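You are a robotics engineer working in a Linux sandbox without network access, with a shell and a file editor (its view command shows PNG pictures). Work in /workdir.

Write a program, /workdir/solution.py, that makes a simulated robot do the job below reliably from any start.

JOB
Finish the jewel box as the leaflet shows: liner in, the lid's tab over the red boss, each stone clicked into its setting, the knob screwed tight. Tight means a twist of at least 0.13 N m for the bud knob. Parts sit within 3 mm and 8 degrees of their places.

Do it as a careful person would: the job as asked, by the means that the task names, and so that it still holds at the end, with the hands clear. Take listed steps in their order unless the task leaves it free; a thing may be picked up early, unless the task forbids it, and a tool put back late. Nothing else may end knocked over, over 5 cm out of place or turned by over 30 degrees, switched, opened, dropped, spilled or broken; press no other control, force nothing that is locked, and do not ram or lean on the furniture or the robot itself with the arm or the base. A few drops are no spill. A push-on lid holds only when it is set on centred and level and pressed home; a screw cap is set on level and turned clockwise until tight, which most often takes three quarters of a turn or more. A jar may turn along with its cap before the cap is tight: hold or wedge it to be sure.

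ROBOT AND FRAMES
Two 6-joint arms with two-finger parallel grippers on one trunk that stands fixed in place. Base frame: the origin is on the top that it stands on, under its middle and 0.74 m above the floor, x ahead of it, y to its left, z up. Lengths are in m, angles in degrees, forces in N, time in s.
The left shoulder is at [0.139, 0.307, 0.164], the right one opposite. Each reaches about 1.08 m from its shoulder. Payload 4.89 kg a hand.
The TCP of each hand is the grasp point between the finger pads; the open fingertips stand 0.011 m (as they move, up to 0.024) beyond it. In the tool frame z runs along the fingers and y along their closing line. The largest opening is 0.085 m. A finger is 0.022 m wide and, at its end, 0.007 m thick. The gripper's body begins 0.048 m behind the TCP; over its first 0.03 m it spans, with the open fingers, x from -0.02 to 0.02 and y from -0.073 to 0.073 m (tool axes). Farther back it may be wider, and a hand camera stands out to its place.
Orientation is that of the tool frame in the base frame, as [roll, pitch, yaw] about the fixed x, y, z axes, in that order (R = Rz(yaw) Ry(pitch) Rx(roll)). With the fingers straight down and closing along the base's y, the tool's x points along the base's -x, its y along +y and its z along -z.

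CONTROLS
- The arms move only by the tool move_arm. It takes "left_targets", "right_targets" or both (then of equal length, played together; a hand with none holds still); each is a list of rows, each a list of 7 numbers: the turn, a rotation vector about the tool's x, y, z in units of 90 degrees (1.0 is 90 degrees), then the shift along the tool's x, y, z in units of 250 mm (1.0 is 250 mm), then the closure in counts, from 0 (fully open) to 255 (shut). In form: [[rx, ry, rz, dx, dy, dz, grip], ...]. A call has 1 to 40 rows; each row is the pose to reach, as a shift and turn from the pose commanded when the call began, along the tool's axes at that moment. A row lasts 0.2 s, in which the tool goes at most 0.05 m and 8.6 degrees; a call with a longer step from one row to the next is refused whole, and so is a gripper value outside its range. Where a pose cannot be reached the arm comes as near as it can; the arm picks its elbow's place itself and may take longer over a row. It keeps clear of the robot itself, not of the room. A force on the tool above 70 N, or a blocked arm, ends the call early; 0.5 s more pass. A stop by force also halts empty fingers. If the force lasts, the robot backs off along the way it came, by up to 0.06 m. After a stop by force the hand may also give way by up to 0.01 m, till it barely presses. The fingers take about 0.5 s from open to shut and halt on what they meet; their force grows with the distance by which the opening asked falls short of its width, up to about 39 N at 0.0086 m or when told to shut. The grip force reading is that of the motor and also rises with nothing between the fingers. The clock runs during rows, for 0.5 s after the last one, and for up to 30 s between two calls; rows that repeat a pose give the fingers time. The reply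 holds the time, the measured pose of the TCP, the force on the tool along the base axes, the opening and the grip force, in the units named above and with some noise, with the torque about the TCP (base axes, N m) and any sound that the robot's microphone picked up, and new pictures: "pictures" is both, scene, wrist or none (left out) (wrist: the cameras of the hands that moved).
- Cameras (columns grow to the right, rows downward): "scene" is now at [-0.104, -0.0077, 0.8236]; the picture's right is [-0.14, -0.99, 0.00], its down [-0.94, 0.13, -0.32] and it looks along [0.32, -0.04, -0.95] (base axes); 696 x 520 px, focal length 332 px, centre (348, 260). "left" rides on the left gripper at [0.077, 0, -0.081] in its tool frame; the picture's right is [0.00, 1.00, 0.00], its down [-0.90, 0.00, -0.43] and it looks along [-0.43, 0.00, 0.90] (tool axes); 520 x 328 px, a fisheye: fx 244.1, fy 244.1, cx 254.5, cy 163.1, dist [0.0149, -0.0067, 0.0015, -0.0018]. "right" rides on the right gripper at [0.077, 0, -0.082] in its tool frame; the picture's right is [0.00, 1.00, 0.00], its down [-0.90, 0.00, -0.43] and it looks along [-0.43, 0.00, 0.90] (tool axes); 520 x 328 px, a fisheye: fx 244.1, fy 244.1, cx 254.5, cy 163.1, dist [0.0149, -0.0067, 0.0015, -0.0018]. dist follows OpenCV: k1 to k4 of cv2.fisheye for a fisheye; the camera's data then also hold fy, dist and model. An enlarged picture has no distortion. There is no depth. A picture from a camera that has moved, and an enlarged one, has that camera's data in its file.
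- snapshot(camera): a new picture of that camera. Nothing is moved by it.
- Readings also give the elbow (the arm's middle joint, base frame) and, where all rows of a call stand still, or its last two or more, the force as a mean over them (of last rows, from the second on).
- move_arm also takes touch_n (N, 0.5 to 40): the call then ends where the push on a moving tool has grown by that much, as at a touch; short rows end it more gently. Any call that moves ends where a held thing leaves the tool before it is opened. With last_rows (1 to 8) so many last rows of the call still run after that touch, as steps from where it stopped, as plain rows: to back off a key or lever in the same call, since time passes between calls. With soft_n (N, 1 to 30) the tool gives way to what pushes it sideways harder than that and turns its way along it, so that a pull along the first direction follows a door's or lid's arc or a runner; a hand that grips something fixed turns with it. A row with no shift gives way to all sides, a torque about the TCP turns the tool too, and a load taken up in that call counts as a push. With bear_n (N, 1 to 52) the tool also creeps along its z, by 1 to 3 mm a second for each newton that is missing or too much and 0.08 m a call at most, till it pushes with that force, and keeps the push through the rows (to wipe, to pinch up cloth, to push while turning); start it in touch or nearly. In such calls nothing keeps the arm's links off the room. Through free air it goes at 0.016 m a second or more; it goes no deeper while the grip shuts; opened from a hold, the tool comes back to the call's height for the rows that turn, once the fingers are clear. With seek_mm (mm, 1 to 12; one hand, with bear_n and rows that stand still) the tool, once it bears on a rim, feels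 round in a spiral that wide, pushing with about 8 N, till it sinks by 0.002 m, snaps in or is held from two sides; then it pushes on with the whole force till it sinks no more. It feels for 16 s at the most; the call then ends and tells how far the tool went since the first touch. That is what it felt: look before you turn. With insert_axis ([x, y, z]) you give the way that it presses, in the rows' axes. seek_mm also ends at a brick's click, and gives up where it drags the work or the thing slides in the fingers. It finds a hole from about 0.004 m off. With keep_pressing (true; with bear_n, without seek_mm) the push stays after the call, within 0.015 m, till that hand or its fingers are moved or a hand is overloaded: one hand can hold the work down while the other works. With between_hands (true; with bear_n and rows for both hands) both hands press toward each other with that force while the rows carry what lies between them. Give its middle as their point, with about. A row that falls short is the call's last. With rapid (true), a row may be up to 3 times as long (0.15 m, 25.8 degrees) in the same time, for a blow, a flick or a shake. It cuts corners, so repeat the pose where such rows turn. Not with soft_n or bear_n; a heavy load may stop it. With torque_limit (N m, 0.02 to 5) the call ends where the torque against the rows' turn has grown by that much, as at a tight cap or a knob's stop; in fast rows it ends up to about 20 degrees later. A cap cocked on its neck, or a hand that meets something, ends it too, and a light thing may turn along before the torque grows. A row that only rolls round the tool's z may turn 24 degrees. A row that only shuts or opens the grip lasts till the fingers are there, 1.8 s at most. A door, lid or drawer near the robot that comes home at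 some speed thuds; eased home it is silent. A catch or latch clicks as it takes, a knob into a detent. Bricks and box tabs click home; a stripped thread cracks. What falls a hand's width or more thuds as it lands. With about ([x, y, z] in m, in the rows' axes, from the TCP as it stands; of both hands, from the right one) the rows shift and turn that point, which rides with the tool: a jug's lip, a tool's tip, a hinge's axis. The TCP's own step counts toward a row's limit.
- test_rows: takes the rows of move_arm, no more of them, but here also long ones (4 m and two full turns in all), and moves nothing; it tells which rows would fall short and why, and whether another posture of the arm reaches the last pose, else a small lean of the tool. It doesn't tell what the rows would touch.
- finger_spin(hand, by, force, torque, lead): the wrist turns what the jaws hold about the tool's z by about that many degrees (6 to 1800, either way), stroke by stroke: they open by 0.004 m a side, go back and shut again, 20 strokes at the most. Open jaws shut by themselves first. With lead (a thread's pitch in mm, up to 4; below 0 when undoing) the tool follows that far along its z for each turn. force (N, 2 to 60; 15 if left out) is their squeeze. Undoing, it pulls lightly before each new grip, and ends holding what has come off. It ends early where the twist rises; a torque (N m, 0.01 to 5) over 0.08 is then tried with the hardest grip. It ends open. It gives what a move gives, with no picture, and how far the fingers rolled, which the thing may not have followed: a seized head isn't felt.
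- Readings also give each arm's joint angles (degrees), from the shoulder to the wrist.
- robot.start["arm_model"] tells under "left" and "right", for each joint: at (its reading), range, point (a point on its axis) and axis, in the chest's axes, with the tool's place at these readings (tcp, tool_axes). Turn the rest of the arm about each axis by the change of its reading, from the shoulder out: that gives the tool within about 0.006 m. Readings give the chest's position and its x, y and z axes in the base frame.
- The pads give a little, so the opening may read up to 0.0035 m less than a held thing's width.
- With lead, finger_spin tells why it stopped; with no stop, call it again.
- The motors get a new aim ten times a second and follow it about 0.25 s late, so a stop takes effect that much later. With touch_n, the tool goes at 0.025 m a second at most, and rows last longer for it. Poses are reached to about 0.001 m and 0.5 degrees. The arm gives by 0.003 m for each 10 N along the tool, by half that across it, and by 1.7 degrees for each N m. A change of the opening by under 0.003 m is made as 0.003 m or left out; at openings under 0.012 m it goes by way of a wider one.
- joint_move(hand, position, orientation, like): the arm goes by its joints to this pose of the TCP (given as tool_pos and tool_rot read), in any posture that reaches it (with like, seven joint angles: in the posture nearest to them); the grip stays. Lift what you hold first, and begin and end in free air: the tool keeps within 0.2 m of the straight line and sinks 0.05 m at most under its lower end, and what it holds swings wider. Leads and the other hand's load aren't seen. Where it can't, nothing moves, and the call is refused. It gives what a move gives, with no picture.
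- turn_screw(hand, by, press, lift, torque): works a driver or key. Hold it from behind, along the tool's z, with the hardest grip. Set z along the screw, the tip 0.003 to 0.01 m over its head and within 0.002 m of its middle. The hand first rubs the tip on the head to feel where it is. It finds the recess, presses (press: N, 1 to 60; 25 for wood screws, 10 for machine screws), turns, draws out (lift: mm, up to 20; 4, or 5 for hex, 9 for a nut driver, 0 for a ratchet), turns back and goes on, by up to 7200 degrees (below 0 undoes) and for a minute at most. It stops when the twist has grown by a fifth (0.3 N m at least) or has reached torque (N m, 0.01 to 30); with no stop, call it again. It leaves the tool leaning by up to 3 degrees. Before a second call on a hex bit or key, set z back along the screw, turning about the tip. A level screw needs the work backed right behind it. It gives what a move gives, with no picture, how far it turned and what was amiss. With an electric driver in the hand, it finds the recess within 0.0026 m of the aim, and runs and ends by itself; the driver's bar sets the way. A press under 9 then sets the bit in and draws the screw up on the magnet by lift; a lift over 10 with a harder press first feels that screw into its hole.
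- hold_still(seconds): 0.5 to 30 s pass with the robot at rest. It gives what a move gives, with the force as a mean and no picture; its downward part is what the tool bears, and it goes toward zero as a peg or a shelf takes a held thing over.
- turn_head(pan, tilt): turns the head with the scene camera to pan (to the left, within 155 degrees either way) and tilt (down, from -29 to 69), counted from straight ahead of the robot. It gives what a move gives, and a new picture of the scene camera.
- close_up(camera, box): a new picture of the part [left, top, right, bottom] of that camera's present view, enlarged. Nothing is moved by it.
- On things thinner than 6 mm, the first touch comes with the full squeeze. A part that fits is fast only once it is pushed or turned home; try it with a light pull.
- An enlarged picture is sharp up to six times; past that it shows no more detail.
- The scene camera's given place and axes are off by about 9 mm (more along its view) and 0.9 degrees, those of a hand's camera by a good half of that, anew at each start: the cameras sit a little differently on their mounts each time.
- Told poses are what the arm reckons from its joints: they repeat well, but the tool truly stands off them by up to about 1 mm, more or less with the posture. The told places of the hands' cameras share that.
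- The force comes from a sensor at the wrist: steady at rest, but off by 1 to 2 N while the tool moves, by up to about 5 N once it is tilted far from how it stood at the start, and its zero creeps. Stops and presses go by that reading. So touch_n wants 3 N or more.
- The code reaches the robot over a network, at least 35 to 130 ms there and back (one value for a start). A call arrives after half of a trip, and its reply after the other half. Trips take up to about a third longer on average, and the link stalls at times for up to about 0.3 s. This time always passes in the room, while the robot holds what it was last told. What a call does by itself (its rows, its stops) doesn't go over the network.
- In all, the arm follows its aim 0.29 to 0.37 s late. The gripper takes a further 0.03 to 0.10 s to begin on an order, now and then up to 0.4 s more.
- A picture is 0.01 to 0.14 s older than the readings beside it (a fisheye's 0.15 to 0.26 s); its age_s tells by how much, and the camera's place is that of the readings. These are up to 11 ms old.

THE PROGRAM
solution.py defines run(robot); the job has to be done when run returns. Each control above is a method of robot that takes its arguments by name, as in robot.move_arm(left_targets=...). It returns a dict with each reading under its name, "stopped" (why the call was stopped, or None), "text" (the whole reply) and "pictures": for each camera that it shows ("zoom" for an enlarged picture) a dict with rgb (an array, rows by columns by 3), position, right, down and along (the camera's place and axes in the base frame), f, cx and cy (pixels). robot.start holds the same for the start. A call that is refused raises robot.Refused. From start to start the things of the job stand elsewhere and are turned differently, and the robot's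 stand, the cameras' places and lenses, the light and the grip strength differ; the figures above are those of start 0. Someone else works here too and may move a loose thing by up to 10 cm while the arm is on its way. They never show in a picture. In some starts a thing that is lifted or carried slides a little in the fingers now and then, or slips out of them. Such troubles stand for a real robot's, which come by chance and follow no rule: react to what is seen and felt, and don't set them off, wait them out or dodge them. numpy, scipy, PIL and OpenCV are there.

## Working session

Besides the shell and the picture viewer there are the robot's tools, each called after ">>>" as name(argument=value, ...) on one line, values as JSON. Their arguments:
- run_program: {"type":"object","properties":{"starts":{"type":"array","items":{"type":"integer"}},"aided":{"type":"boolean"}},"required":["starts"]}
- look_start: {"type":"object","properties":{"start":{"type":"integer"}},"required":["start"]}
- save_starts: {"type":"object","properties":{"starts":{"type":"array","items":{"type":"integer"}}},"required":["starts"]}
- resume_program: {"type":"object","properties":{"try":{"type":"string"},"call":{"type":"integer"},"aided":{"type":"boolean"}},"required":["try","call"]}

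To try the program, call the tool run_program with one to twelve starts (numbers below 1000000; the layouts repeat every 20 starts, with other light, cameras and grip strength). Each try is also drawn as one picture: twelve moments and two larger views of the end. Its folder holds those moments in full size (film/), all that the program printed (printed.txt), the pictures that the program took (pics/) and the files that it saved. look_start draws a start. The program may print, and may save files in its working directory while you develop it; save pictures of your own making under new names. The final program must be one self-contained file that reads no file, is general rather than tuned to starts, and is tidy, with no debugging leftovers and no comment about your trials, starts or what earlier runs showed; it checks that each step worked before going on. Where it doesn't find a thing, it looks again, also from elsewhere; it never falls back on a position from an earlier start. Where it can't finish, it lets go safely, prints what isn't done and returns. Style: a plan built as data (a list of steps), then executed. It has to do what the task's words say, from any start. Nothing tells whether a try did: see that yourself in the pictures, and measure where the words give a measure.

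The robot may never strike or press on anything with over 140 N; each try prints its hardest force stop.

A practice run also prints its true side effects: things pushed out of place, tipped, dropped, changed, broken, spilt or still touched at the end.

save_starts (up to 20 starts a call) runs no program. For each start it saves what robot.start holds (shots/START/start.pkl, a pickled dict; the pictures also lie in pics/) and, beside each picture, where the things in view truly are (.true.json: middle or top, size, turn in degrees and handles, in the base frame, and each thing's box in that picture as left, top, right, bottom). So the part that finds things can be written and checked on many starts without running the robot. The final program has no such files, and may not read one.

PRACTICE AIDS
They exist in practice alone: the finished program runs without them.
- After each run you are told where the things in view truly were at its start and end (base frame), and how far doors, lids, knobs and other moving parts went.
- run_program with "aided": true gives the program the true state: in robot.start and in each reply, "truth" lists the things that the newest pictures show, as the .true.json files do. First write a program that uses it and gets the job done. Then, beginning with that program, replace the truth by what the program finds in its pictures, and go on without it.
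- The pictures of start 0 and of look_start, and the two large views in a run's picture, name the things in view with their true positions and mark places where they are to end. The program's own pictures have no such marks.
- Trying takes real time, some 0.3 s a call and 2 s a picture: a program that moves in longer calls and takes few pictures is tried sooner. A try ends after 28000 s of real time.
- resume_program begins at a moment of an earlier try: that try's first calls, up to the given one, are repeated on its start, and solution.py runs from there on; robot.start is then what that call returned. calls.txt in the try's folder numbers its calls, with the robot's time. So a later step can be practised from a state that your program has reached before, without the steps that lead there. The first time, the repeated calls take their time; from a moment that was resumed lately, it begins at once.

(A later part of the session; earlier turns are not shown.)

>>> run_program(starts=[0], aided=true)

```text
start 0: the program ran to its end; ended at 10 s after 10 calls; force stops 0; side effects: none; picture: runs/003_start0/film.png
truly, at the start (base frame, m): velvet liner middle [0.193, -0.253, 0.013], turned 77.0 degrees; jewel box lid middle [-0.024, -0.264, 0.02], turned 89.0 degrees; lotus collar middle [-0.019, 0.149, 0.004], turned 120.0 degrees; square turquoise stone middle [0.098, 0.097, 0.007], turned 81.0 degrees; square turquoise stone middle [0.265, 0.013, 0.007], turned 99.0 degrees; square turquoise stone middle [0.216, 0.113, 0.007], turned 128.0 degrees; square turquoise stone middle [0.095, 0.307, 0.007], turned 133.0 degrees; round coral stone middle [0.073, 0.163, 0.008], turned 78.0 degrees; round coral stone middle [0.249, 0.238,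 0.008], turned 118.0 degrees; round lapis stone middle [0.156, 0.179, 0.008], turned 52.0 degrees; round lapis stone middle [0.16, 0.343, 0.008], turned 120.0 degrees; bud knob middle [0.066, 0.21, 0.014], turned 73.0 degrees; jewel box middle [0.131, -0.05, 0.02], turned 90.0 degrees
truly, at the end (base frame, m): velvet liner middle [0.193, -0.253, 0.013], turned 77.0 degrees; jewel box lid middle [-0.024, -0.264, 0.02], turned 89.0 degrees; lotus collar middle [-0.019, 0.149, 0.004], turned 120.0 degrees; square turquoise stone middle [0.098, 0.097, 0.007], turned 81.0 degrees; square turquoise stone middle [0.265, 0.013, 0.007], turned 99.0 degrees; square turquoise stone middle [0.216, 0.113, 0.007], turned 128.0 degrees; square turquoise stone middle [0.095, 0.307, 0.007], turned 133.0 degrees; round coral stone middle [0.073, 0.163, 0.008], turned 78.0 degrees; round coral stone middle [0.249, 0.238, 0.008], turned 118.0 degrees; round lapis stone middle [0.156, 0.179, 0.008], turned 52.0 degrees; round lapis stone middle [0.16, 0.343, 0.008], turned 120.0 degrees; bud knob middle [0.066, 0.21, 0.014], turned 73.0 degrees; jewel box middle [0.131, -0.05, 0.02], turned 90.0 degrees
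ool_rot: [180.0, 0.0, -180.0]
right_ft_force: [0.0, -0.2, 0.0]
right_moment: [0.02, 0.01, -0.01]
right_width: 0.0852
right_finger_force: 0.0
right_joint angles: [40.6, 7.3, 0.0, 86.9, 94.2, 90.0, 40.6]
right_elbow: [0.0971, -0.38, 0.5859]
chest position: [-0.0, 0.0, 0.1641]
chest axes: [[1.0, 0.0, 0.0], [0.0, 1.0, 0.0], [0.0, 0.0, 1.0]]
head pan, tilt: [150.0, 68.7]
time: 5.4
left_tool_pos: [0.44, 0.5222, 0.2876]
left_tool_rot: [-179.9, -0.1, 180.0]
left_ft_force: [-0.1, -0.1, 0.0]
left_moment: [0.01, -0.01, -0.01]
left_width: 0.0852
left_finger_force: 0.1
left_joint angles: [-34.9, -16.3, 0.0, 112.5, 96.1, 90.0, -34.9]
left_elbow: [-0.0339, 0.346, 0.5719]
right_tool_pos: [0.3866, 0.0361, 0.3146]
right_tool_rot: [180.0, 0.0, -180.0]
right_ft_force: [0.1, -0.1, -0.2]
right_moment: [0.01, 0.01, 0.0]
right_width: 0.0852
right_finger_force: 0.2
right_joint angles: [40.6, 7.3, 0.0, 86.9, 94.2, 90.0, 40.6]
right_elbow: [0.0971, -0.38, 0.5859]
chest position: [-0.0, 0.0, 0.1641]
chest axes: [[1.0, 0.0, 0.0], [0.0, 1.0, 0.0], [0.0, 0.0, 1.0]]
head pan, tilt: [90.1, 68.7]
time: 8.7
left_tool_pos: [0.44, 0.5222, 0.2876]
left_tool_rot: [-179.9, -0.1, 180.0]
left_ft_force: [-0.1, 0.0, 0.0]
left_moment: [0.0, 0.0, 0.0]
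left_width: 0.0852
left_finger_force: 0.1
left_joint angles: [-34.9, -16.3, 0.0, 112.5, 96.1, 90.0, -34.9]
left_elbow: [-0.0339, 0.346, 0.5719]
right_tool_pos: [0.3866, 0.0361, 0.3146]
right_tool_rot: [180.0, 0.0, -180.0]
right_ft_force: [0.2, 0.0, 0.0]
right_moment: [0.01, 0.03, -0.01]
right_width: 0.0852
right_finger_force: 0.0
right_joint angles: [40.6, 7.3, 0.0, 86.9, 94.2, 90.0, 40.6]
right_elbow: [0.0971, -0.38, 0.5859]
chest position: [-0.0, 0.0, 0.1641]
chest axes: [[1.0, 0.0, 0.0], [0.0, 1.0, 0.0], [0.0, 0.0, 1.0]]
head pan, tilt: [-89.9, 68.7]
time: 10.5
left_tool_pos: [0.44, 0.5222, 0.2876]
left_tool_rot: [-179.9, -0.1, 180.0]
left_ft_force: [0.1, -0.1, 0.0]
left_moment: [0.02, 0.01, -0.01]
left_width: 0.0852
left_finger_force: 0.0
left_joint angles: [-34.9, -16.3, 0.0, 112.5, 96.1, 90.0, -34.9]
left_elbow: [-0.0339, 0.346, 0.5719]
right_tool_pos: [0.3866, 0.0361, 0.3146]
right_tool_rot: [180.0, 0.0, -180.0]
right_ft_force: [-0.1, 0.2, -0.1]
right_moment: [-0.03, -0.02, 0.0]
right_width: 0.0852
right_finger_force: 0.2
right_joint angles: [40.6, 7.3, 0.0, 86.9, 94.2, 90.0, 40.6]
right_elbow: [0.0971, -0.38, 0.5859]
chest position: [-0.0, 0.0, 0.1641]
chest axes: [[1.0, 0.0, 0.0], [0.0, 1.0, 0.0], [0.0, 0.0, 1.0]]
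head pan, tilt: [-149.9, 68.7]
```

```bash
cd /workdir; ls -la runs/003_start0 runs/003_start0/pics; cat runs/003_start0/calls.txt; cat runs/003_start0/pics/001*.json; python3 -c "
from PIL import Image; import glob
for f in sorted(glob.glob('runs/003_start0/pics/*.png')): print(f, Image.open(f).size)"
```

```text
runs/003_start0:
total 1072
drwxr-xr-x 4 agent agent    4096 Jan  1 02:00 .
drwxr-xr-x 4 agent agent    4096 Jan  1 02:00 ..
-rw-r--r-- 1 agent agent     176 Jan  1  1970 calls.txt
drwxr-xr-x 2 agent agent    4096 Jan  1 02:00 film
-rw-r--r-- 1 agent agent 1065831 Jan  1  1970 film.png
drwxr-xr-x 2 agent agent    4096 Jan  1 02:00 pics
-rw-r--r-- 1 agent agent    2839 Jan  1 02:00 printed.txt
-rw-r--r-- 1 agent agent     430 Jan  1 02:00 solution.py

runs/003_start0/pics:
total 6308
drwxr-xr-x 2 agent agent   4096 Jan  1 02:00 .
drwxr-xr-x 4 agent agent   4096 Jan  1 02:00 ..
-rw-r--r-- 1 agent agent    271 Jan  1  1970 000_left.json
-rw-r--r-- 1 agent agent 263181 Jan  1  1970 000_left.png
-rw-r--r-- 1 agent agent    274 Jan  1  1970 000_right.json
-rw-r--r-- 1 agent agent 219796 Jan  1  1970 000_right.png
-rw-r--r-- 1 agent agent    199 Jan  1  1970 000_scene.json
-rw-r--r-- 1 agent agent 563410 Jan  1  1970 000_scene.png
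-rw-r--r-- 1 agent agent    201 Jan  1  1970 001_zoom.json
-rw-r--r-- 1 agent agent 533170 Jan  1  1970 001_zoom.png
-rw-r--r-- 1 agent agent    200 Jan  1  1970 002_zoom.json
-rw-r--r-- 1 agent agent 534839 Jan  1  1970 002_zoom.png
-rw-r--r-- 1 agent agent    200 Jan  1  1970 003_zoom.json
-rw-r--r-- 1 agent agent 519265 Jan  1  1970 003_zoom.png
-rw-r--r-- 1 agent agent    202 Jan  1  1970 004_zoom.json
-rw-r--r-- 1 agent agent 520908 Jan  1  1970 004_zoom.png
-rw-r--r-- 1 agent agent    201 Jan  1  1970 005_zoom.json
-rw-r--r-- 1 agent agent 490561 Jan  1  1970 005_zoom.png
-rw-r--r-- 1 agent agent    200 Jan  1  1970 006_zoom.json
-rw-r--r-- 1 agent agent 524670 Jan  1  1970 006_zoom.png
-rw-r--r-- 1 agent agent    198 Jan  1  1970 007_scene.json
-rw-r--r-- 1 agent agent 550433 Jan  1  1970 007_scene.png
-rw-r--r-- 1 agent agent    195 Jan  1  1970 008_scene.json
-rw-r--r-- 1 agent agent 555672 Jan  1  1970 008_scene.png
-rw-r--r-- 1 agent agent    195 Jan  1  1970 009_scene.json
-rw-r--r-- 1 agent agent 539351 Jan  1  1970 009_scene.png
-rw-r--r-- 1 agent agent    199 Jan  1  1970 010_scene.json
-rw-r--r-- 1 agent agent 554567 Jan  1  1970 010_scene.png
1 0.1 s close_up
2 0.2 s close_up
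3 0.3 s close_up
4 0.5 s close_up
5 0.6 s close_up
6 0.7 s close_up
7 3.6 s turn_head
8 5.4 s turn_head
9 8.7 s turn_head
10 10.5 s turn_head
{"position": [-0.104, -0.0077, 0.8236], "right": [-0.137, -0.9906, 0.0], "down": [-0.9384, 0.1297, -0.3202], "along": [0.3172, -0.0439, -0.9474], "f": 1234.5, "cx": 600.6, "cy": -445.7, "age_s": 0.039}runs/003_start0/pics/000_left.png (520, 328)
runs/003_start0/pics/000_right.png (520, 328)
runs/003_start0/pics/000_scene.png (696, 520)
runs/003_start0/pics/001_zoom.png (696, 520)
runs/003_start0/pics/002_zoom.png (696, 520)
runs/003_start0/pics/003_zoom.png (696, 520)
runs/003_start0/pics/004_zoom.png (696, 520)
runs/003_start0/pics/005_zoom.png (696, 520)
runs/003_start0/pics/006_zoom.png (696, 520)
runs/003_start0/pics/007_scene.png (696, 520)
runs/003_start0/pics/008_scene.png (696, 520)
runs/003_start0/pics/009_scene.png (696, 520)
runs/003_start0/pics/010_scene.png (696, 520)
```

View /workdir/runs/003_start0/film.png

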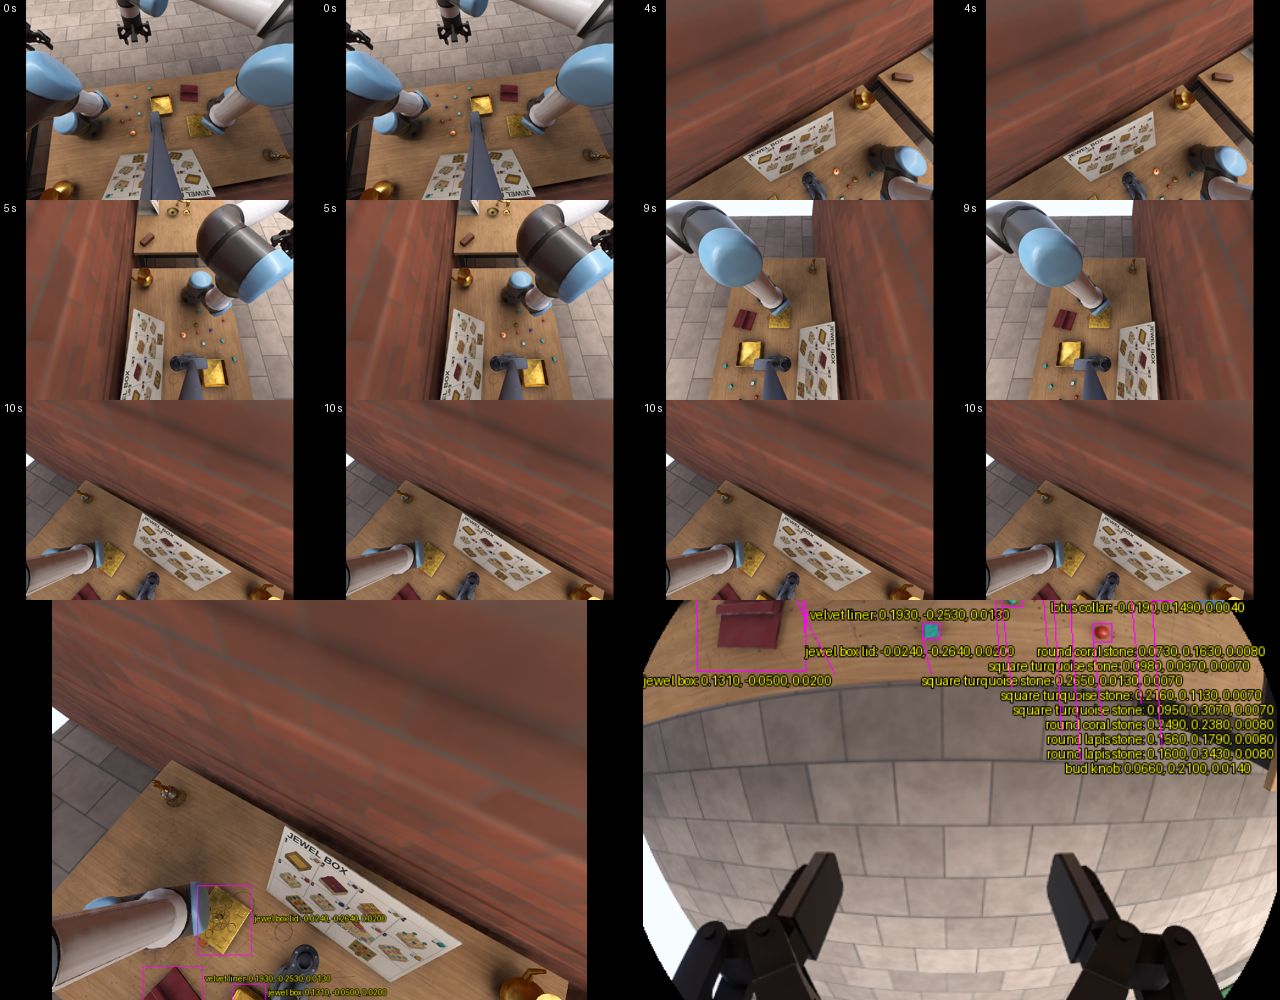

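View /workdir/runs/003_start0/pics/003_zoom.png

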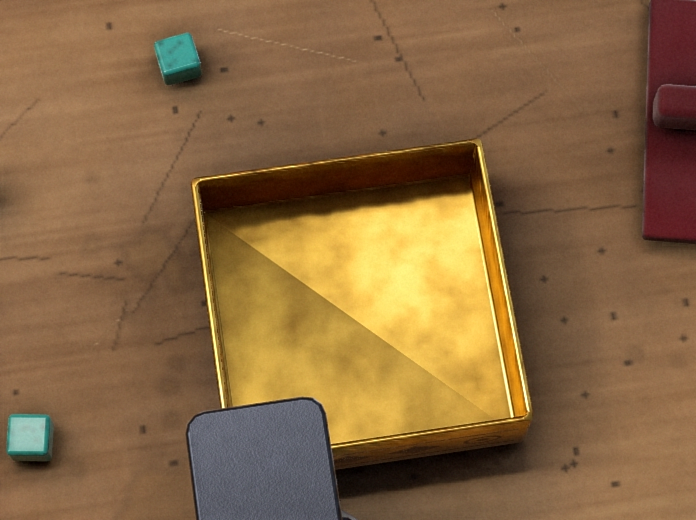

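View /workdir/runs/003_start0/pics/004_zoom.png

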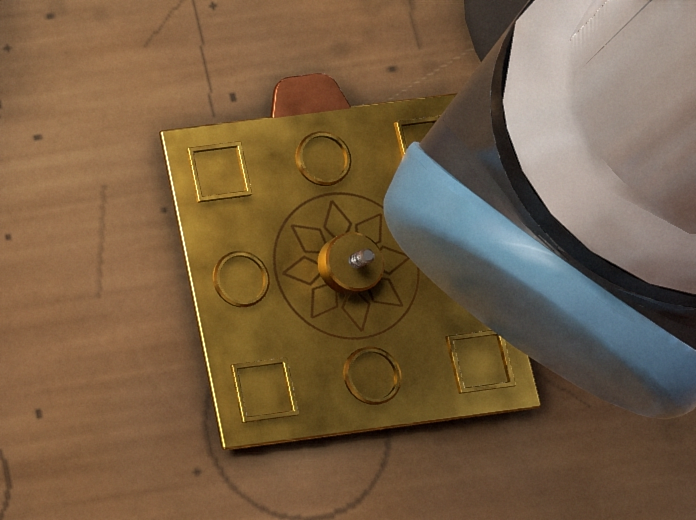

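View /workdir/runs/003_start0/pics/005_zoom.png

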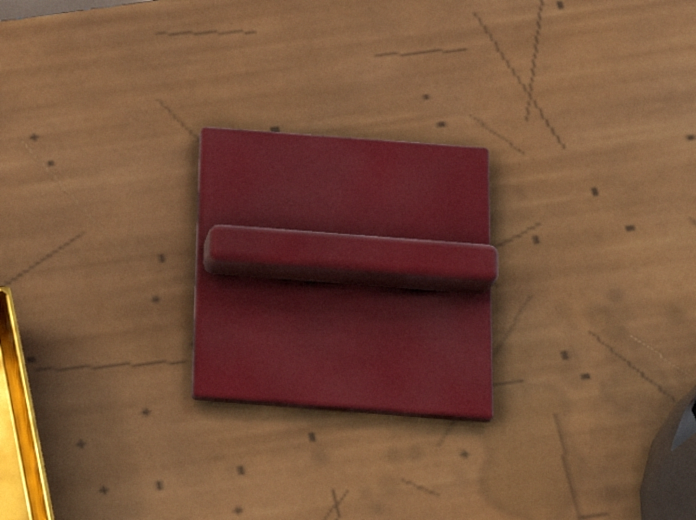

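View /workdir/runs/003_start0/pics/006_zoom.png

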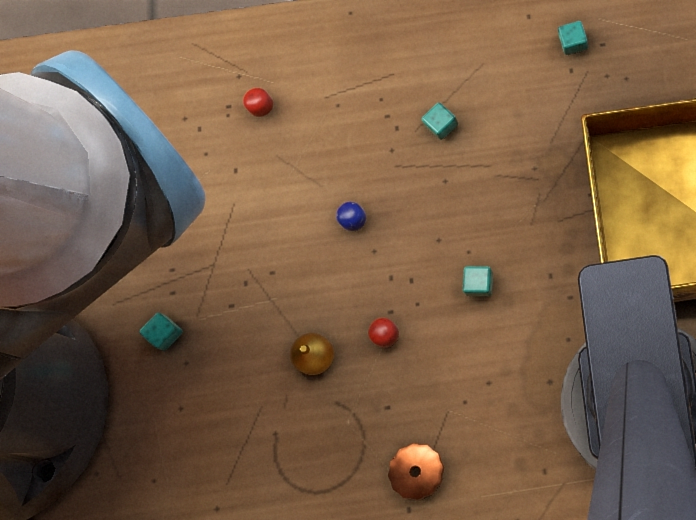

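View /workdir/runs/003_start0/pics/002_zoom.png

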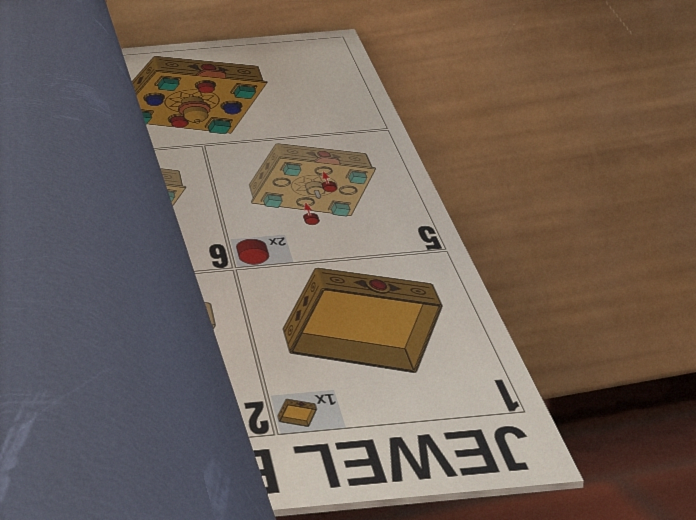

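View /workdir/runs/003_start0/pics/010_scene.png

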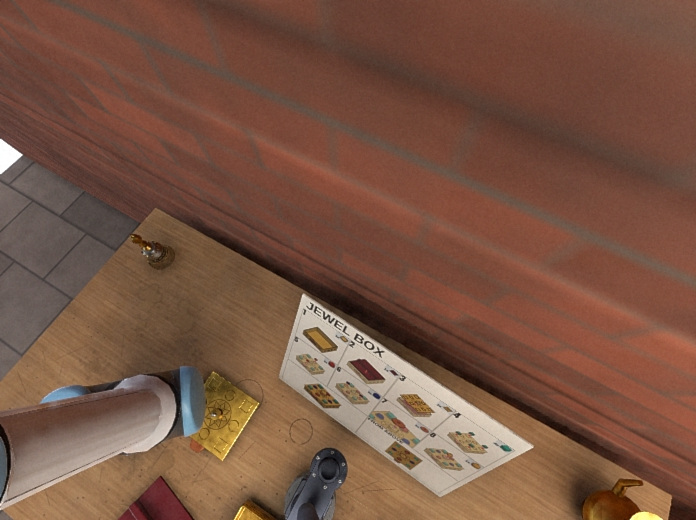

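```bash
cd /workdir; cat > solution.py <<'E'
def run(robot):
    r=robot.turn_head(pan=-150,tilt=69)
    for box in ([270,285,540,500],[280,300,400,390],[340,350,460,440],[400,390,520,480],[280,345,400,435],[345,395,465,485]):
        robot.close_up(camera="scene", box=box)
E
```

```text
(no output)
```

>>> run_program(starts=[0,1,2,3], aided=true)

```text
start 0: the program ran to its end; ended at 3 s after 7 calls; force stops 0; side effects: none; picture: runs/004_start0/film.png
truly, at the start (base frame, m): velvet liner middle [0.193, -0.253, 0.013], turned 77.0 degrees; jewel box lid middle [-0.024, -0.264, 0.02], turned 89.0 degrees; lotus collar middle [-0.019, 0.149, 0.004], turned 120.0 degrees; square turquoise stone middle [0.098, 0.097, 0.007], turned 81.0 degrees; square turquoise stone middle [0.265, 0.013, 0.007], turned 99.0 degrees; square turquoise stone middle [0.216, 0.113, 0.007], turned 128.0 degrees; square turquoise stone middle [0.095, 0.307, 0.007], turned 133.0 degrees; round coral stone middle [0.073, 0.163, 0.008], turned 78.0 degrees; round coral stone middle [0.249, 0.238, 0.008], turned 118.0 degrees; round lapis stone middle [0.156, 0.179, 0.008], turned 52.0 degrees; round lapis stone middle [0.16, 0.343, 0.008], turned 120.0 degrees; bud knob middle [0.066, 0.21, 0.014], turned 73.0 degrees; jewel box middle [0.131, -0.05, 0.02], turned 90.0 degrees
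truly, at the end (base frame, m): velvet liner middle [0.193, -0.253, 0.013], turned 77.0 degrees; jewel box lid middle [-0.024, -0.264, 0.02], turned 89.0 degrees; lotus collar middle [-0.019, 0.149, 0.004], turned 120.0 degrees; square turquoise stone middle [0.098, 0.097, 0.007], turned 81.0 degrees; square turquoise stone middle [0.265, 0.013, 0.007], turned 99.0 degrees; square turquoise stone middle [0.216, 0.113, 0.007], turned 128.0 degrees; square turquoise stone middle [0.095, 0.307, 0.007], turned 133.0 degrees; round coral stone middle [0.073, 0.163, 0.008], turned 78.0 degrees; round coral stone middle [0.249, 0.238, 0.008], turned 118.0 degrees; round lapis stone middle [0.156, 0.179, 0.008], turned 52.0 degrees; round lapis stone middle [0.16, 0.343, 0.008], turned 120.0 degrees; bud knob middle [0.066, 0.21, 0.014], turned 73.0 degrees; jewel box middle [0.131, -0.05, 0.02], turned 90.0 degrees

start 1: the program ran to its end; ended at 3 s after 7 calls; force stops 0; side effects: none; picture: runs/004_start1/film.png
truly, at the start (base frame, m): velvet liner middle [0.218, -0.179, 0.013], turned 53.0 degrees; jewel box lid middle [0.027, -0.201, 0.02], turned 87.0 degrees; lotus collar middle [-0.041, 0.094, 0.004], turned 71.0 degrees; square turquoise stone middle [0.127, 0.121, 0.007], turned 55.0 degrees; square turquoise stone middle [0.246, 0.058, 0.007], turned 141.0 degrees; square turquoise stone middle [0.271, 0.146, 0.007], turned 91.0 degrees; square turquoise stone middle [0.248, 0.357, 0.007], turned 120.0 degrees; round coral stone middle [0.282, 0.101, 0.008], turned 45.0 degrees; round coral stone middle [0.118, 0.196, 0.008], turned 133.0 degrees; round lapis stone middle [0.18, 0.181, 0.008], turned 96.0 degrees; round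 lapis stone middle [0.163, 0.375, 0.008], turned 116.0 degrees; bud knob middle [0.081, 0.251, 0.014], turned 89.0 degrees; jewel box middle [0.131, 0.0, 0.02], turned 90.0 degrees
truly, at the end (base frame, m): velvet liner middle [0.218, -0.179, 0.013], turned 53.0 degrees; jewel box lid middle [0.027, -0.201, 0.02], turned 87.0 degrees; lotus collar middle [-0.041, 0.094, 0.004], turned 71.0 degrees; square turquoise stone middle [0.127, 0.121, 0.007], turned 55.0 degrees; square turquoise stone middle [0.246, 0.058, 0.007], turned 141.0 degrees; square turquoise stone middle [0.271, 0.146, 0.007], turned 91.0 degrees; square turquoise stone middle [0.248, 0.357, 0.007], turned 120.0 degrees; round coral stone middle [0.282, 0.101, 0.008], turned 45.0 degrees; round coral stone middle [0.118, 0.196, 0.008], turned 133.0 degrees; round lapis stone middle [0.18, 0.181, 0.008], turned 96.0 degrees; round lapis stone middle [0.163, 0.375, 0.008], turned 116.0 degrees; bud knob middle [0.081, 0.251, 0.014], turned 89.0 degrees; jewel box middle [0.131, 0.0, 0.02], turned 90.0 degrees

start 2: the program ran to its end; ended at 4 s after 7 calls; force stops 0; side effects: none; picture: runs/004_start2/film.png
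truly, at the start (base frame, m): velvet liner middle [0.194, -0.228, 0.013], turned 89.0 degrees; jewel box lid middle [0.0, -0.184, 0.02], turned 101.0 degrees; lotus collar middle [0.016, 0.179, 0.004], turned 93.0 degrees; square turquoise stone middle [0.235, 0.052, 0.007], turned 101.0 degrees; square turquoise stone middle [0.124, 0.14, 0.007], turned 132.0 degrees; square turquoise stone middle [0.15, 0.205, 0.007], turned 106.0 degrees; square turquoise stone middle [0.097, 0.223, 0.007], turned 156.0 degrees; round coral stone middle [0.2, 0.239, 0.008], turned 41.0 degrees; round lapis stone middle [0.226, 0.168, 0.008], turned 81.0 degrees; round lapis stone middle [0.258, 0.261, 0.008], turned 70.0 degrees; bud knob middle [0.008, 0.257, 0.014], turned 53.0 degrees
truly, at the end (base frame, m): velvet liner middle [0.194, -0.228, 0.013], turned 89.0 degrees; jewel box lid middle [0.0, -0.184, 0.02], turned 101.0 degrees; lotus collar middle [0.016, 0.179, 0.004], turned 93.0 degrees; square turquoise stone middle [0.235, 0.052, 0.007], turned 101.0 degrees; square turquoise stone middle [0.15, 0.205, 0.007], turned 106.0 degrees; round coral stone middle [0.2, 0.239, 0.008], turned 41.0 degrees; round lapis stone middle [0.226, 0.168, 0.008], turned 81.0 degrees; round lapis stone middle [0.258, 0.261, 0.008], turned 70.0 degrees

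start 3: the program ran to its end; ended at 3 s after 7 calls; force stops 0; side effects: none; picture: runs/004_start3/film.png
truly, at the start (base frame, m): velvet liner middle [0.211, -0.216, 0.013], turned 62.0 degrees; jewel box lid middle [0.022, -0.242, 0.02], turned 104.0 degrees; lotus collar middle [0.073, 0.056, 0.004], turned 69.0 degrees; square turquoise stone middle [0.232, 0.129, 0.007], turned 96.0 degrees; square turquoise stone middle [0.238, 0.052, 0.007], turned 72.0 degrees; square turquoise stone middle [0.028, 0.199, 0.007], turned 87.0 degrees; square turquoise stone middle [0.142, 0.281, 0.007], turned 98.0 degrees; round coral stone middle [0.286, 0.127, 0.008], turned 48.0 degrees; round coral stone middle [0.17, 0.173, 0.008], turned 114.0 degrees; round lapis stone middle [0.221, 0.225, 0.008], turned 107.0 degrees; round lapis stone middle [0.105, 0.26, 0.008], turned 117.0 degrees; bud knob middle [0.001, 0.258, 0.014], turned 88.0 degrees
truly, at the end (base frame, m): velvet liner middle [0.211, -0.216, 0.013], turned 62.0 degrees; jewel box lid middle [0.022, -0.242, 0.02], turned 104.0 degrees; lotus collar middle [0.073, 0.056, 0.004], turned 69.0 degrees; square turquoise stone middle [0.232, 0.129, 0.007], turned 96.0 degrees; square turquoise stone middle [0.238, 0.052, 0.007], turned 72.0 degrees; square turquoise stone middle [0.142, 0.281, 0.007], turned 98.0 degrees; round coral stone middle [0.286, 0.127, 0.008], turned 48.0 degrees; round coral stone middle [0.17, 0.173, 0.008], turned 114.0 degrees; round lapis stone middle [0.221, 0.225, 0.008], turned 107.0 degrees; round lapis stone middle [0.105, 0.26, 0.008], turned 117.0 degrees
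```

View /workdir/runs/004_start0/pics/002_zoom.png

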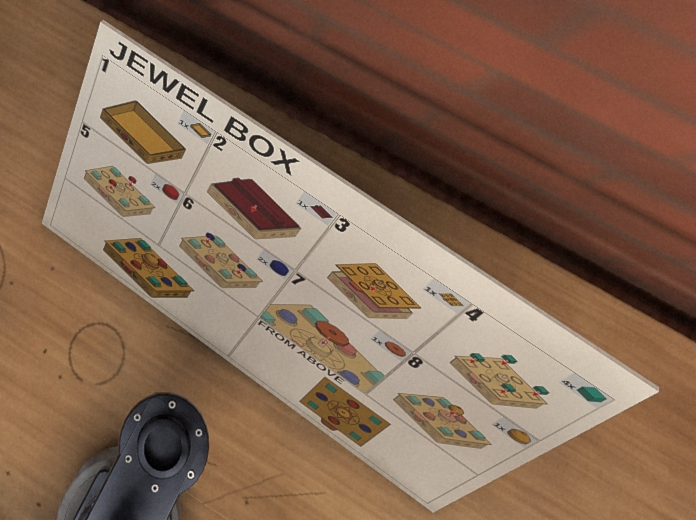

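```bash
cd /workdir; mkdir -p tmp; cat > tmp/rect.py <<'E'
import cv2, numpy as np, json, sys, glob
d=sys.argv[1]
# rectify the leaflet from the zoom pictures
base=json.load(open(d+'/pics/002_zoom.json'))
corners=np.float32(eval(sys.argv[2]))
W,H=1600,1100
dst=np.float32([[0,0],[W,0],[W,H],[0,H]])
Hm=cv2.getPerspectiveTransform(corners,dst)
K=lambda j:np.array([[j['f'],0,j['cx']],[0,j['f'],j['cy']],[0,0,1]])
out=np.zeros((H,W,3),np.uint8)
for f in sorted(glob.glob(d+'/pics/*_zoom.png')):
    j=json.load(open(f[:-3]+'json'))
    M=Hm@K(base)@np.linalg.inv(K(j))
    im=cv2.imread(f)
    w=cv2.warpPerspective(im,M,(W,H),flags=cv2.INTER_CUBIC)
    m=cv2.warpPerspective(np.full(im.shape[:2],255,np.uint8),M,(W,H))
    m=cv2.erode(m,np.ones((7,7)))==255
    out[m]=w[m]
cv2.imwrite('tmp/leaf.png',out)
E
```

```text
(no output)
```

```bash
cd /workdir; python3 tmp/rect.py runs/004_start0 "[[102,22],[657,393],[433,512],[42,222]]"; python3 -c "
from PIL import Image
ims=[Image.open(f'runs/004_start{s}/pics/002_zoom.png') for s in range(4)]
o=Image.new('RGB',(1392,1040))
for i,m in enumerate(ims): o.paste(m,(696*(i%2),520*(i//2)))
o.save('tmp/m.png')"
```

```text
(no output)
```

View /workdir/tmp/leaf.png

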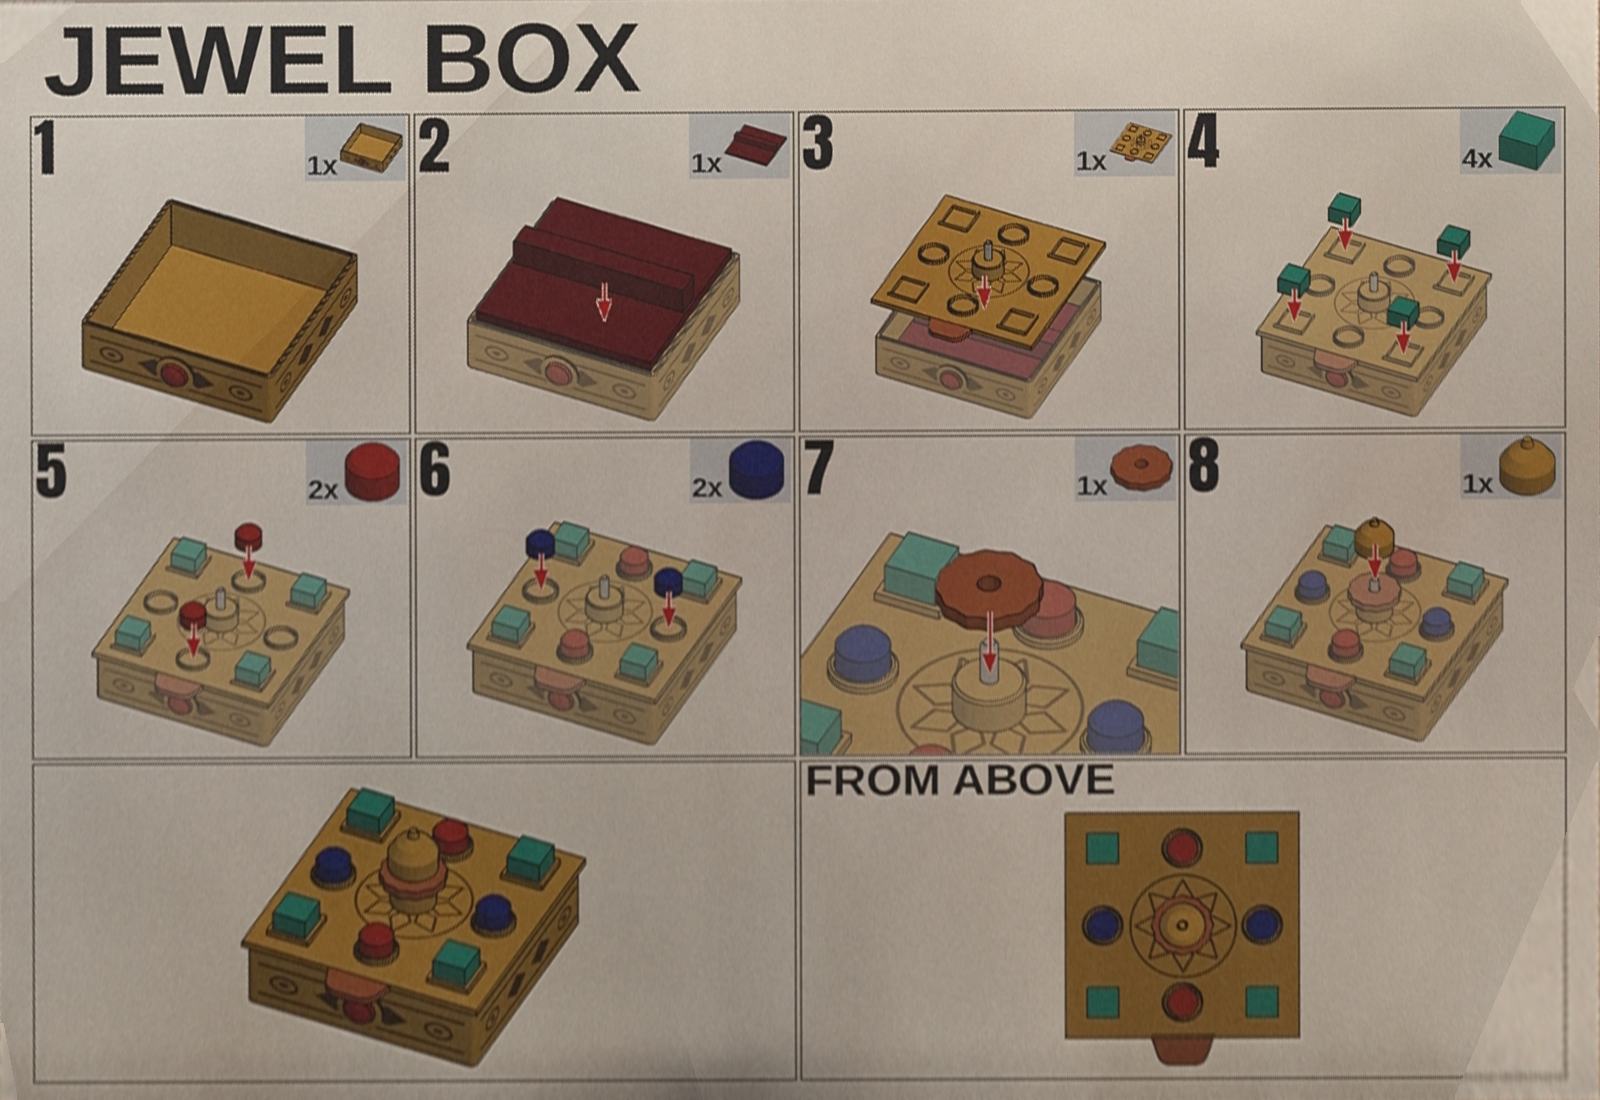

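View /workdir/tmp/m.png

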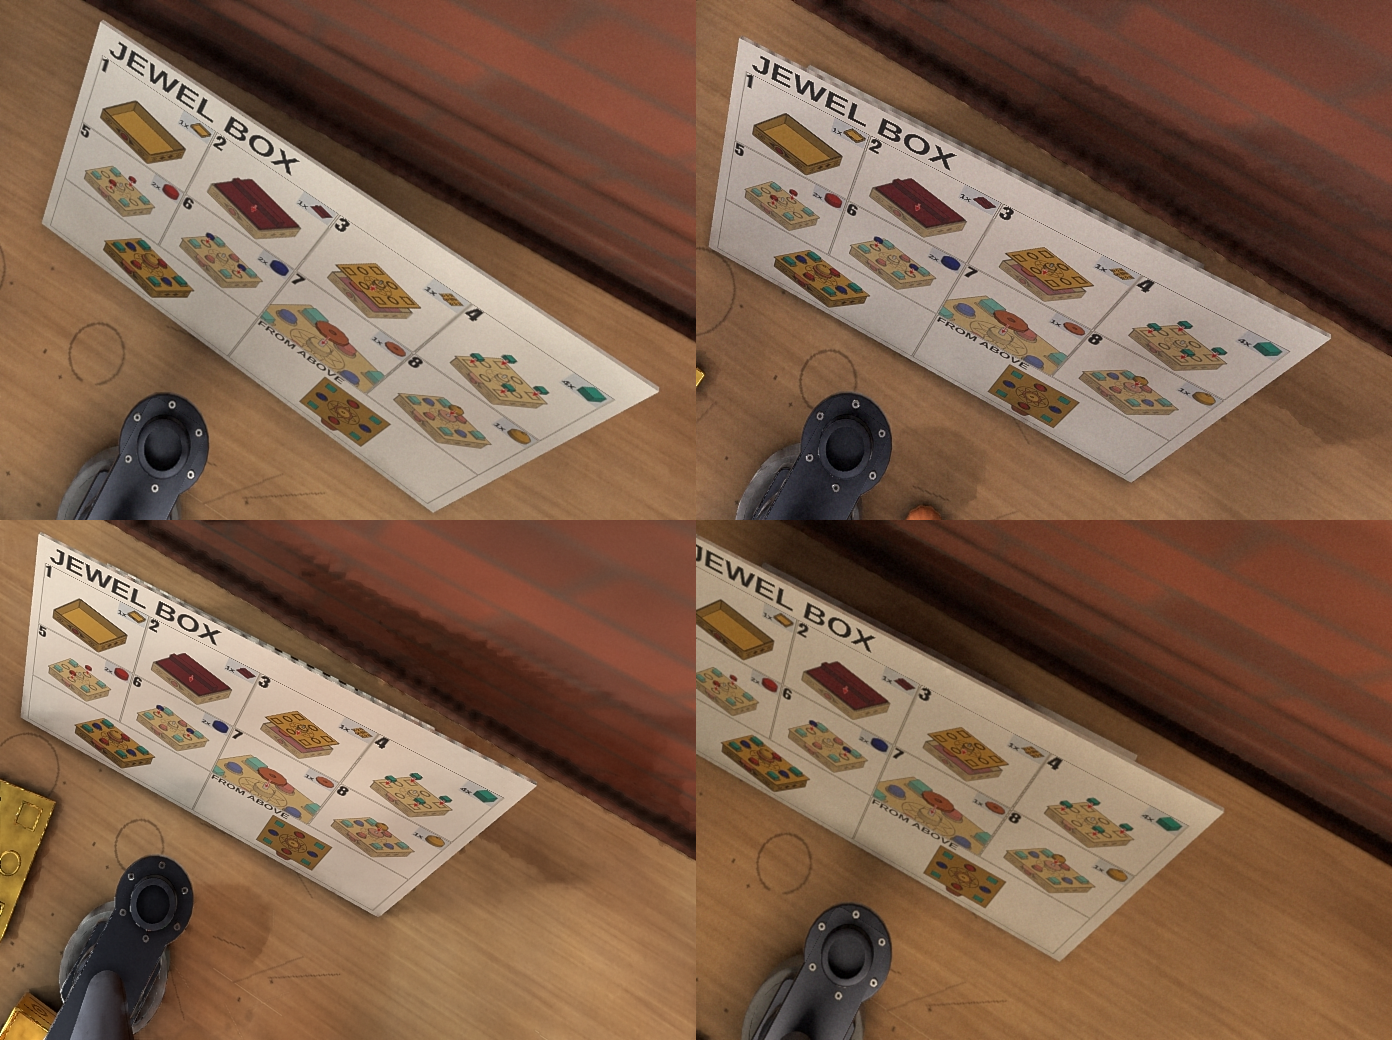

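```bash
cd /workdir; python3 -c "
from PIL import Image
import pickle
for k in range(2):
    o=Image.new('RGB',(480*3,300*4))
    for i in range(10):
        s=k*10+i
        d=pickle.load(open(f'shots/{s}/start.pkl','rb'))
        o.paste(Image.fromarray(d['pictures']['scene']['rgb']).crop((110,130,590,430)),(480*(i%3),300*(i//3)))
    o.save(f'tmp/m{k}.png')"
```

```text
(no output)
```

View /workdir/tmp/m0.png

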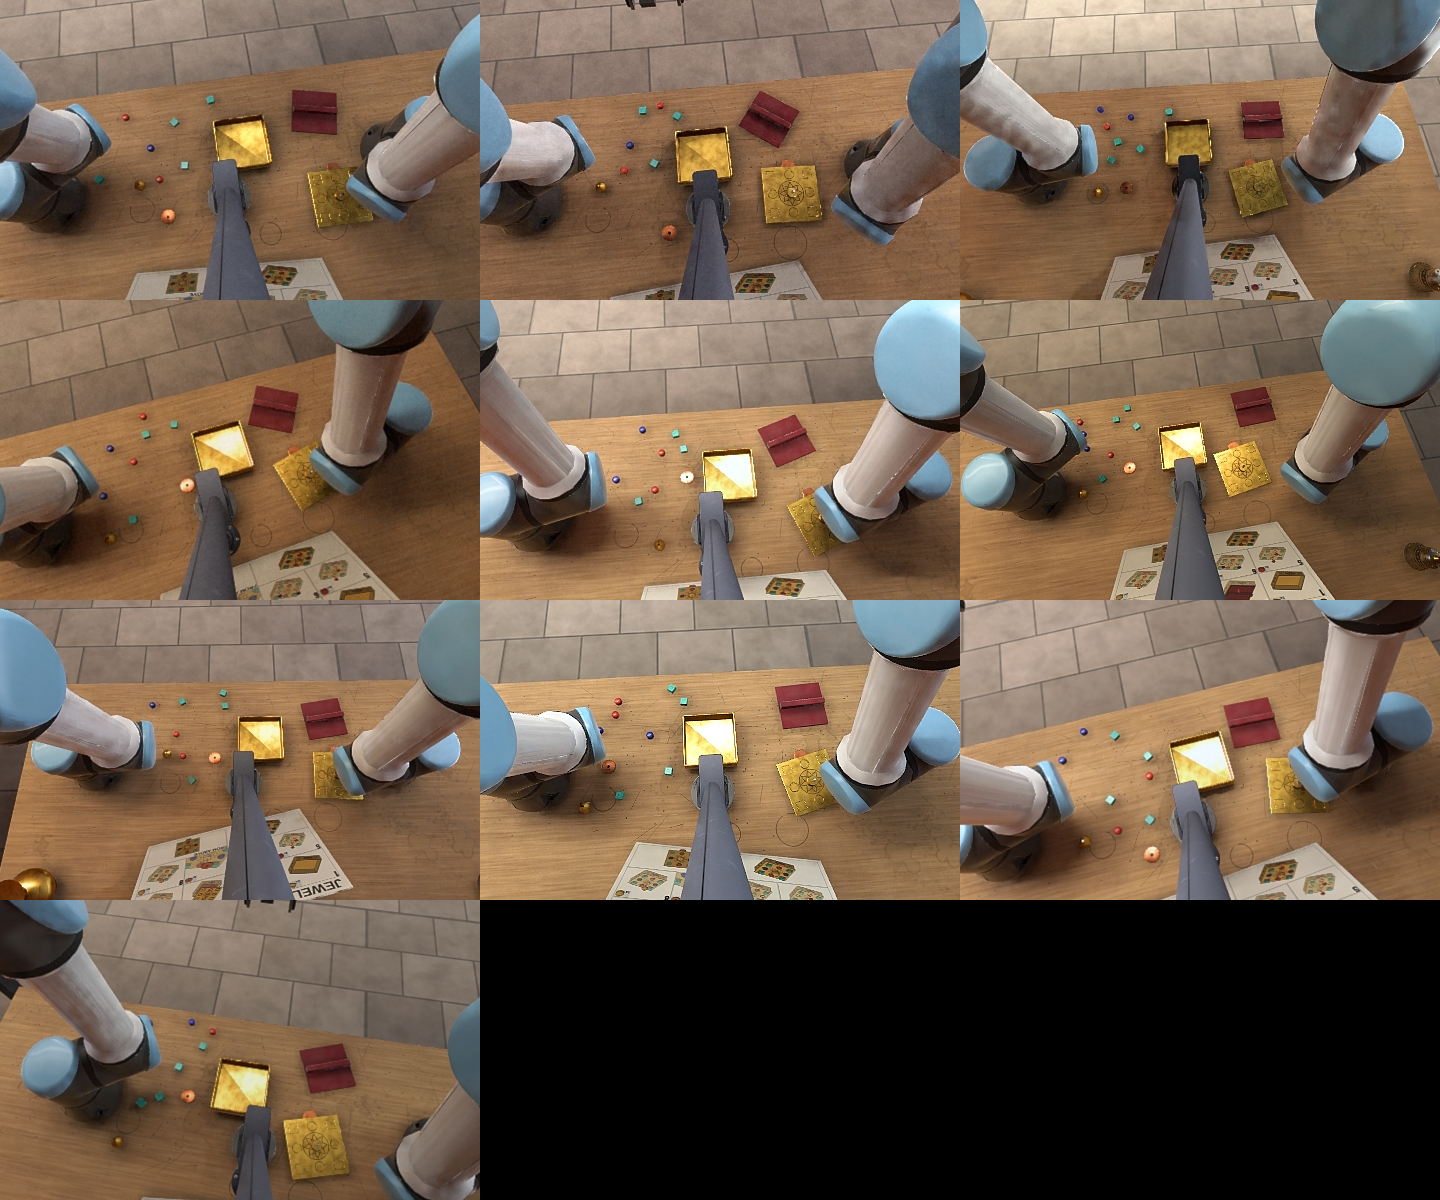

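View /workdir/runs/003_start0/pics/008_scene.png

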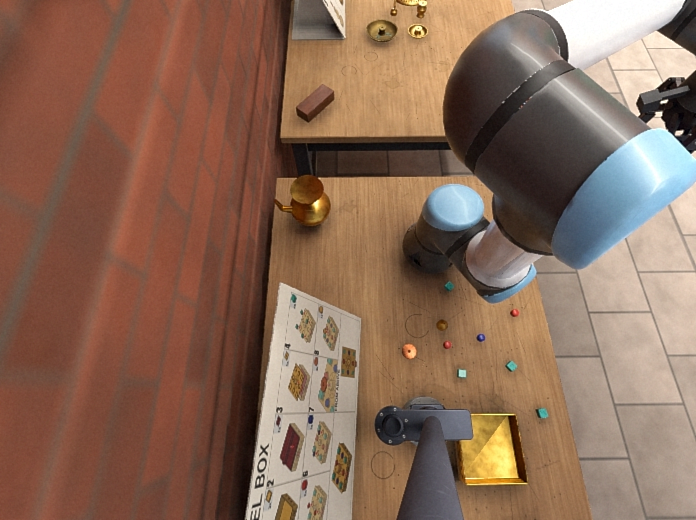

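```bash
cd /workdir; mkdir -p dev; cat > dev/lib0.py <<'E'
import numpy as np, pickle
from scipy.spatial.transform import Rotation as Rot, Slerp
def down(psi, tilt=0.0):
    return Rot.from_euler('z',psi,degrees=True).as_matrix()@np.diag([1.,-1,-1])@Rot.from_euler('y',tilt,degrees=True).as_matrix()
def pose(r,h):
    return np.array(r[h+'_tool_pos']),Rot.from_euler('xyz',r[h+'_tool_rot'],degrees=True).as_matrix()
def row(p0,R0,p,R,g):
    return list(Rot.from_matrix(R0.T@R).as_rotvec()/(np.pi/2))+list(R0.T@(p-p0)/0.25)+[g]
def line(p0,R0,p,R,g,step=0.045,astep=8):
    rv=Rot.from_matrix(R0.T@R).as_rotvec()
    n=int(max(1,np.ceil(np.linalg.norm(p-p0)/step),np.ceil(np.degrees(np.linalg.norm(rv))/astep)))
    return [list(rv*k/n/(np.pi/2))+list(R0.T@(p-p0)*k/n/0.25)+[g] for k in range(1,n+1)]
def brief(r,h):
    return {k:v for k,v in r.items() if k.startswith(h) or k in('time','stopped')}
E
cat dev/lib0.py > solution.py; cat >> solution.py <<'E'
def run(robot):
    r=robot.start
    def go(h,p,R,g=0,**kw):
        nonlocal r
        p0,R0=pose(r,h)
        r=robot.move_arm(**{h+'_targets':line(p0,R0,np.array(p),R,g)},**kw)
        print(brief(r,h)); 
    def test(h,p,R):
        p0,R0=pose(r,h)
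        t=robot.test_rows(**{h+'_targets':[row(p0,R0,np.array(p),R,0)]})
        print('TEST',h,p,t)
    test('right',[0.131,0,0.05],down(180))
    test('right',[0.131,0,0.05],down(90))
    test('right',[0.095,0.307,0.01],down(180))
    test('right',[0.0,-0.26,0.03],down(180))
    go('right',[0.40,-0.05,0.25],down(270))
    go('right',[0.40,-0.05,0.25],down(350))
    go('right',[0.40,-0.05,0.15],down(0,-30),pictures='wrist')
    print(r['text'])
    go('right',[0.40,-0.05,0.15],down(0,-55),pictures='wrist')
    go('right',[0.30,-0.05,0.10],down(0,-20),pictures='wrist')
    robot.close_up(camera='right',box=[180,100,340,200])
    go('right',[0.2,-0.05,0.12],down(0,0),pictures='both')
E
```

```text
(no output)
```

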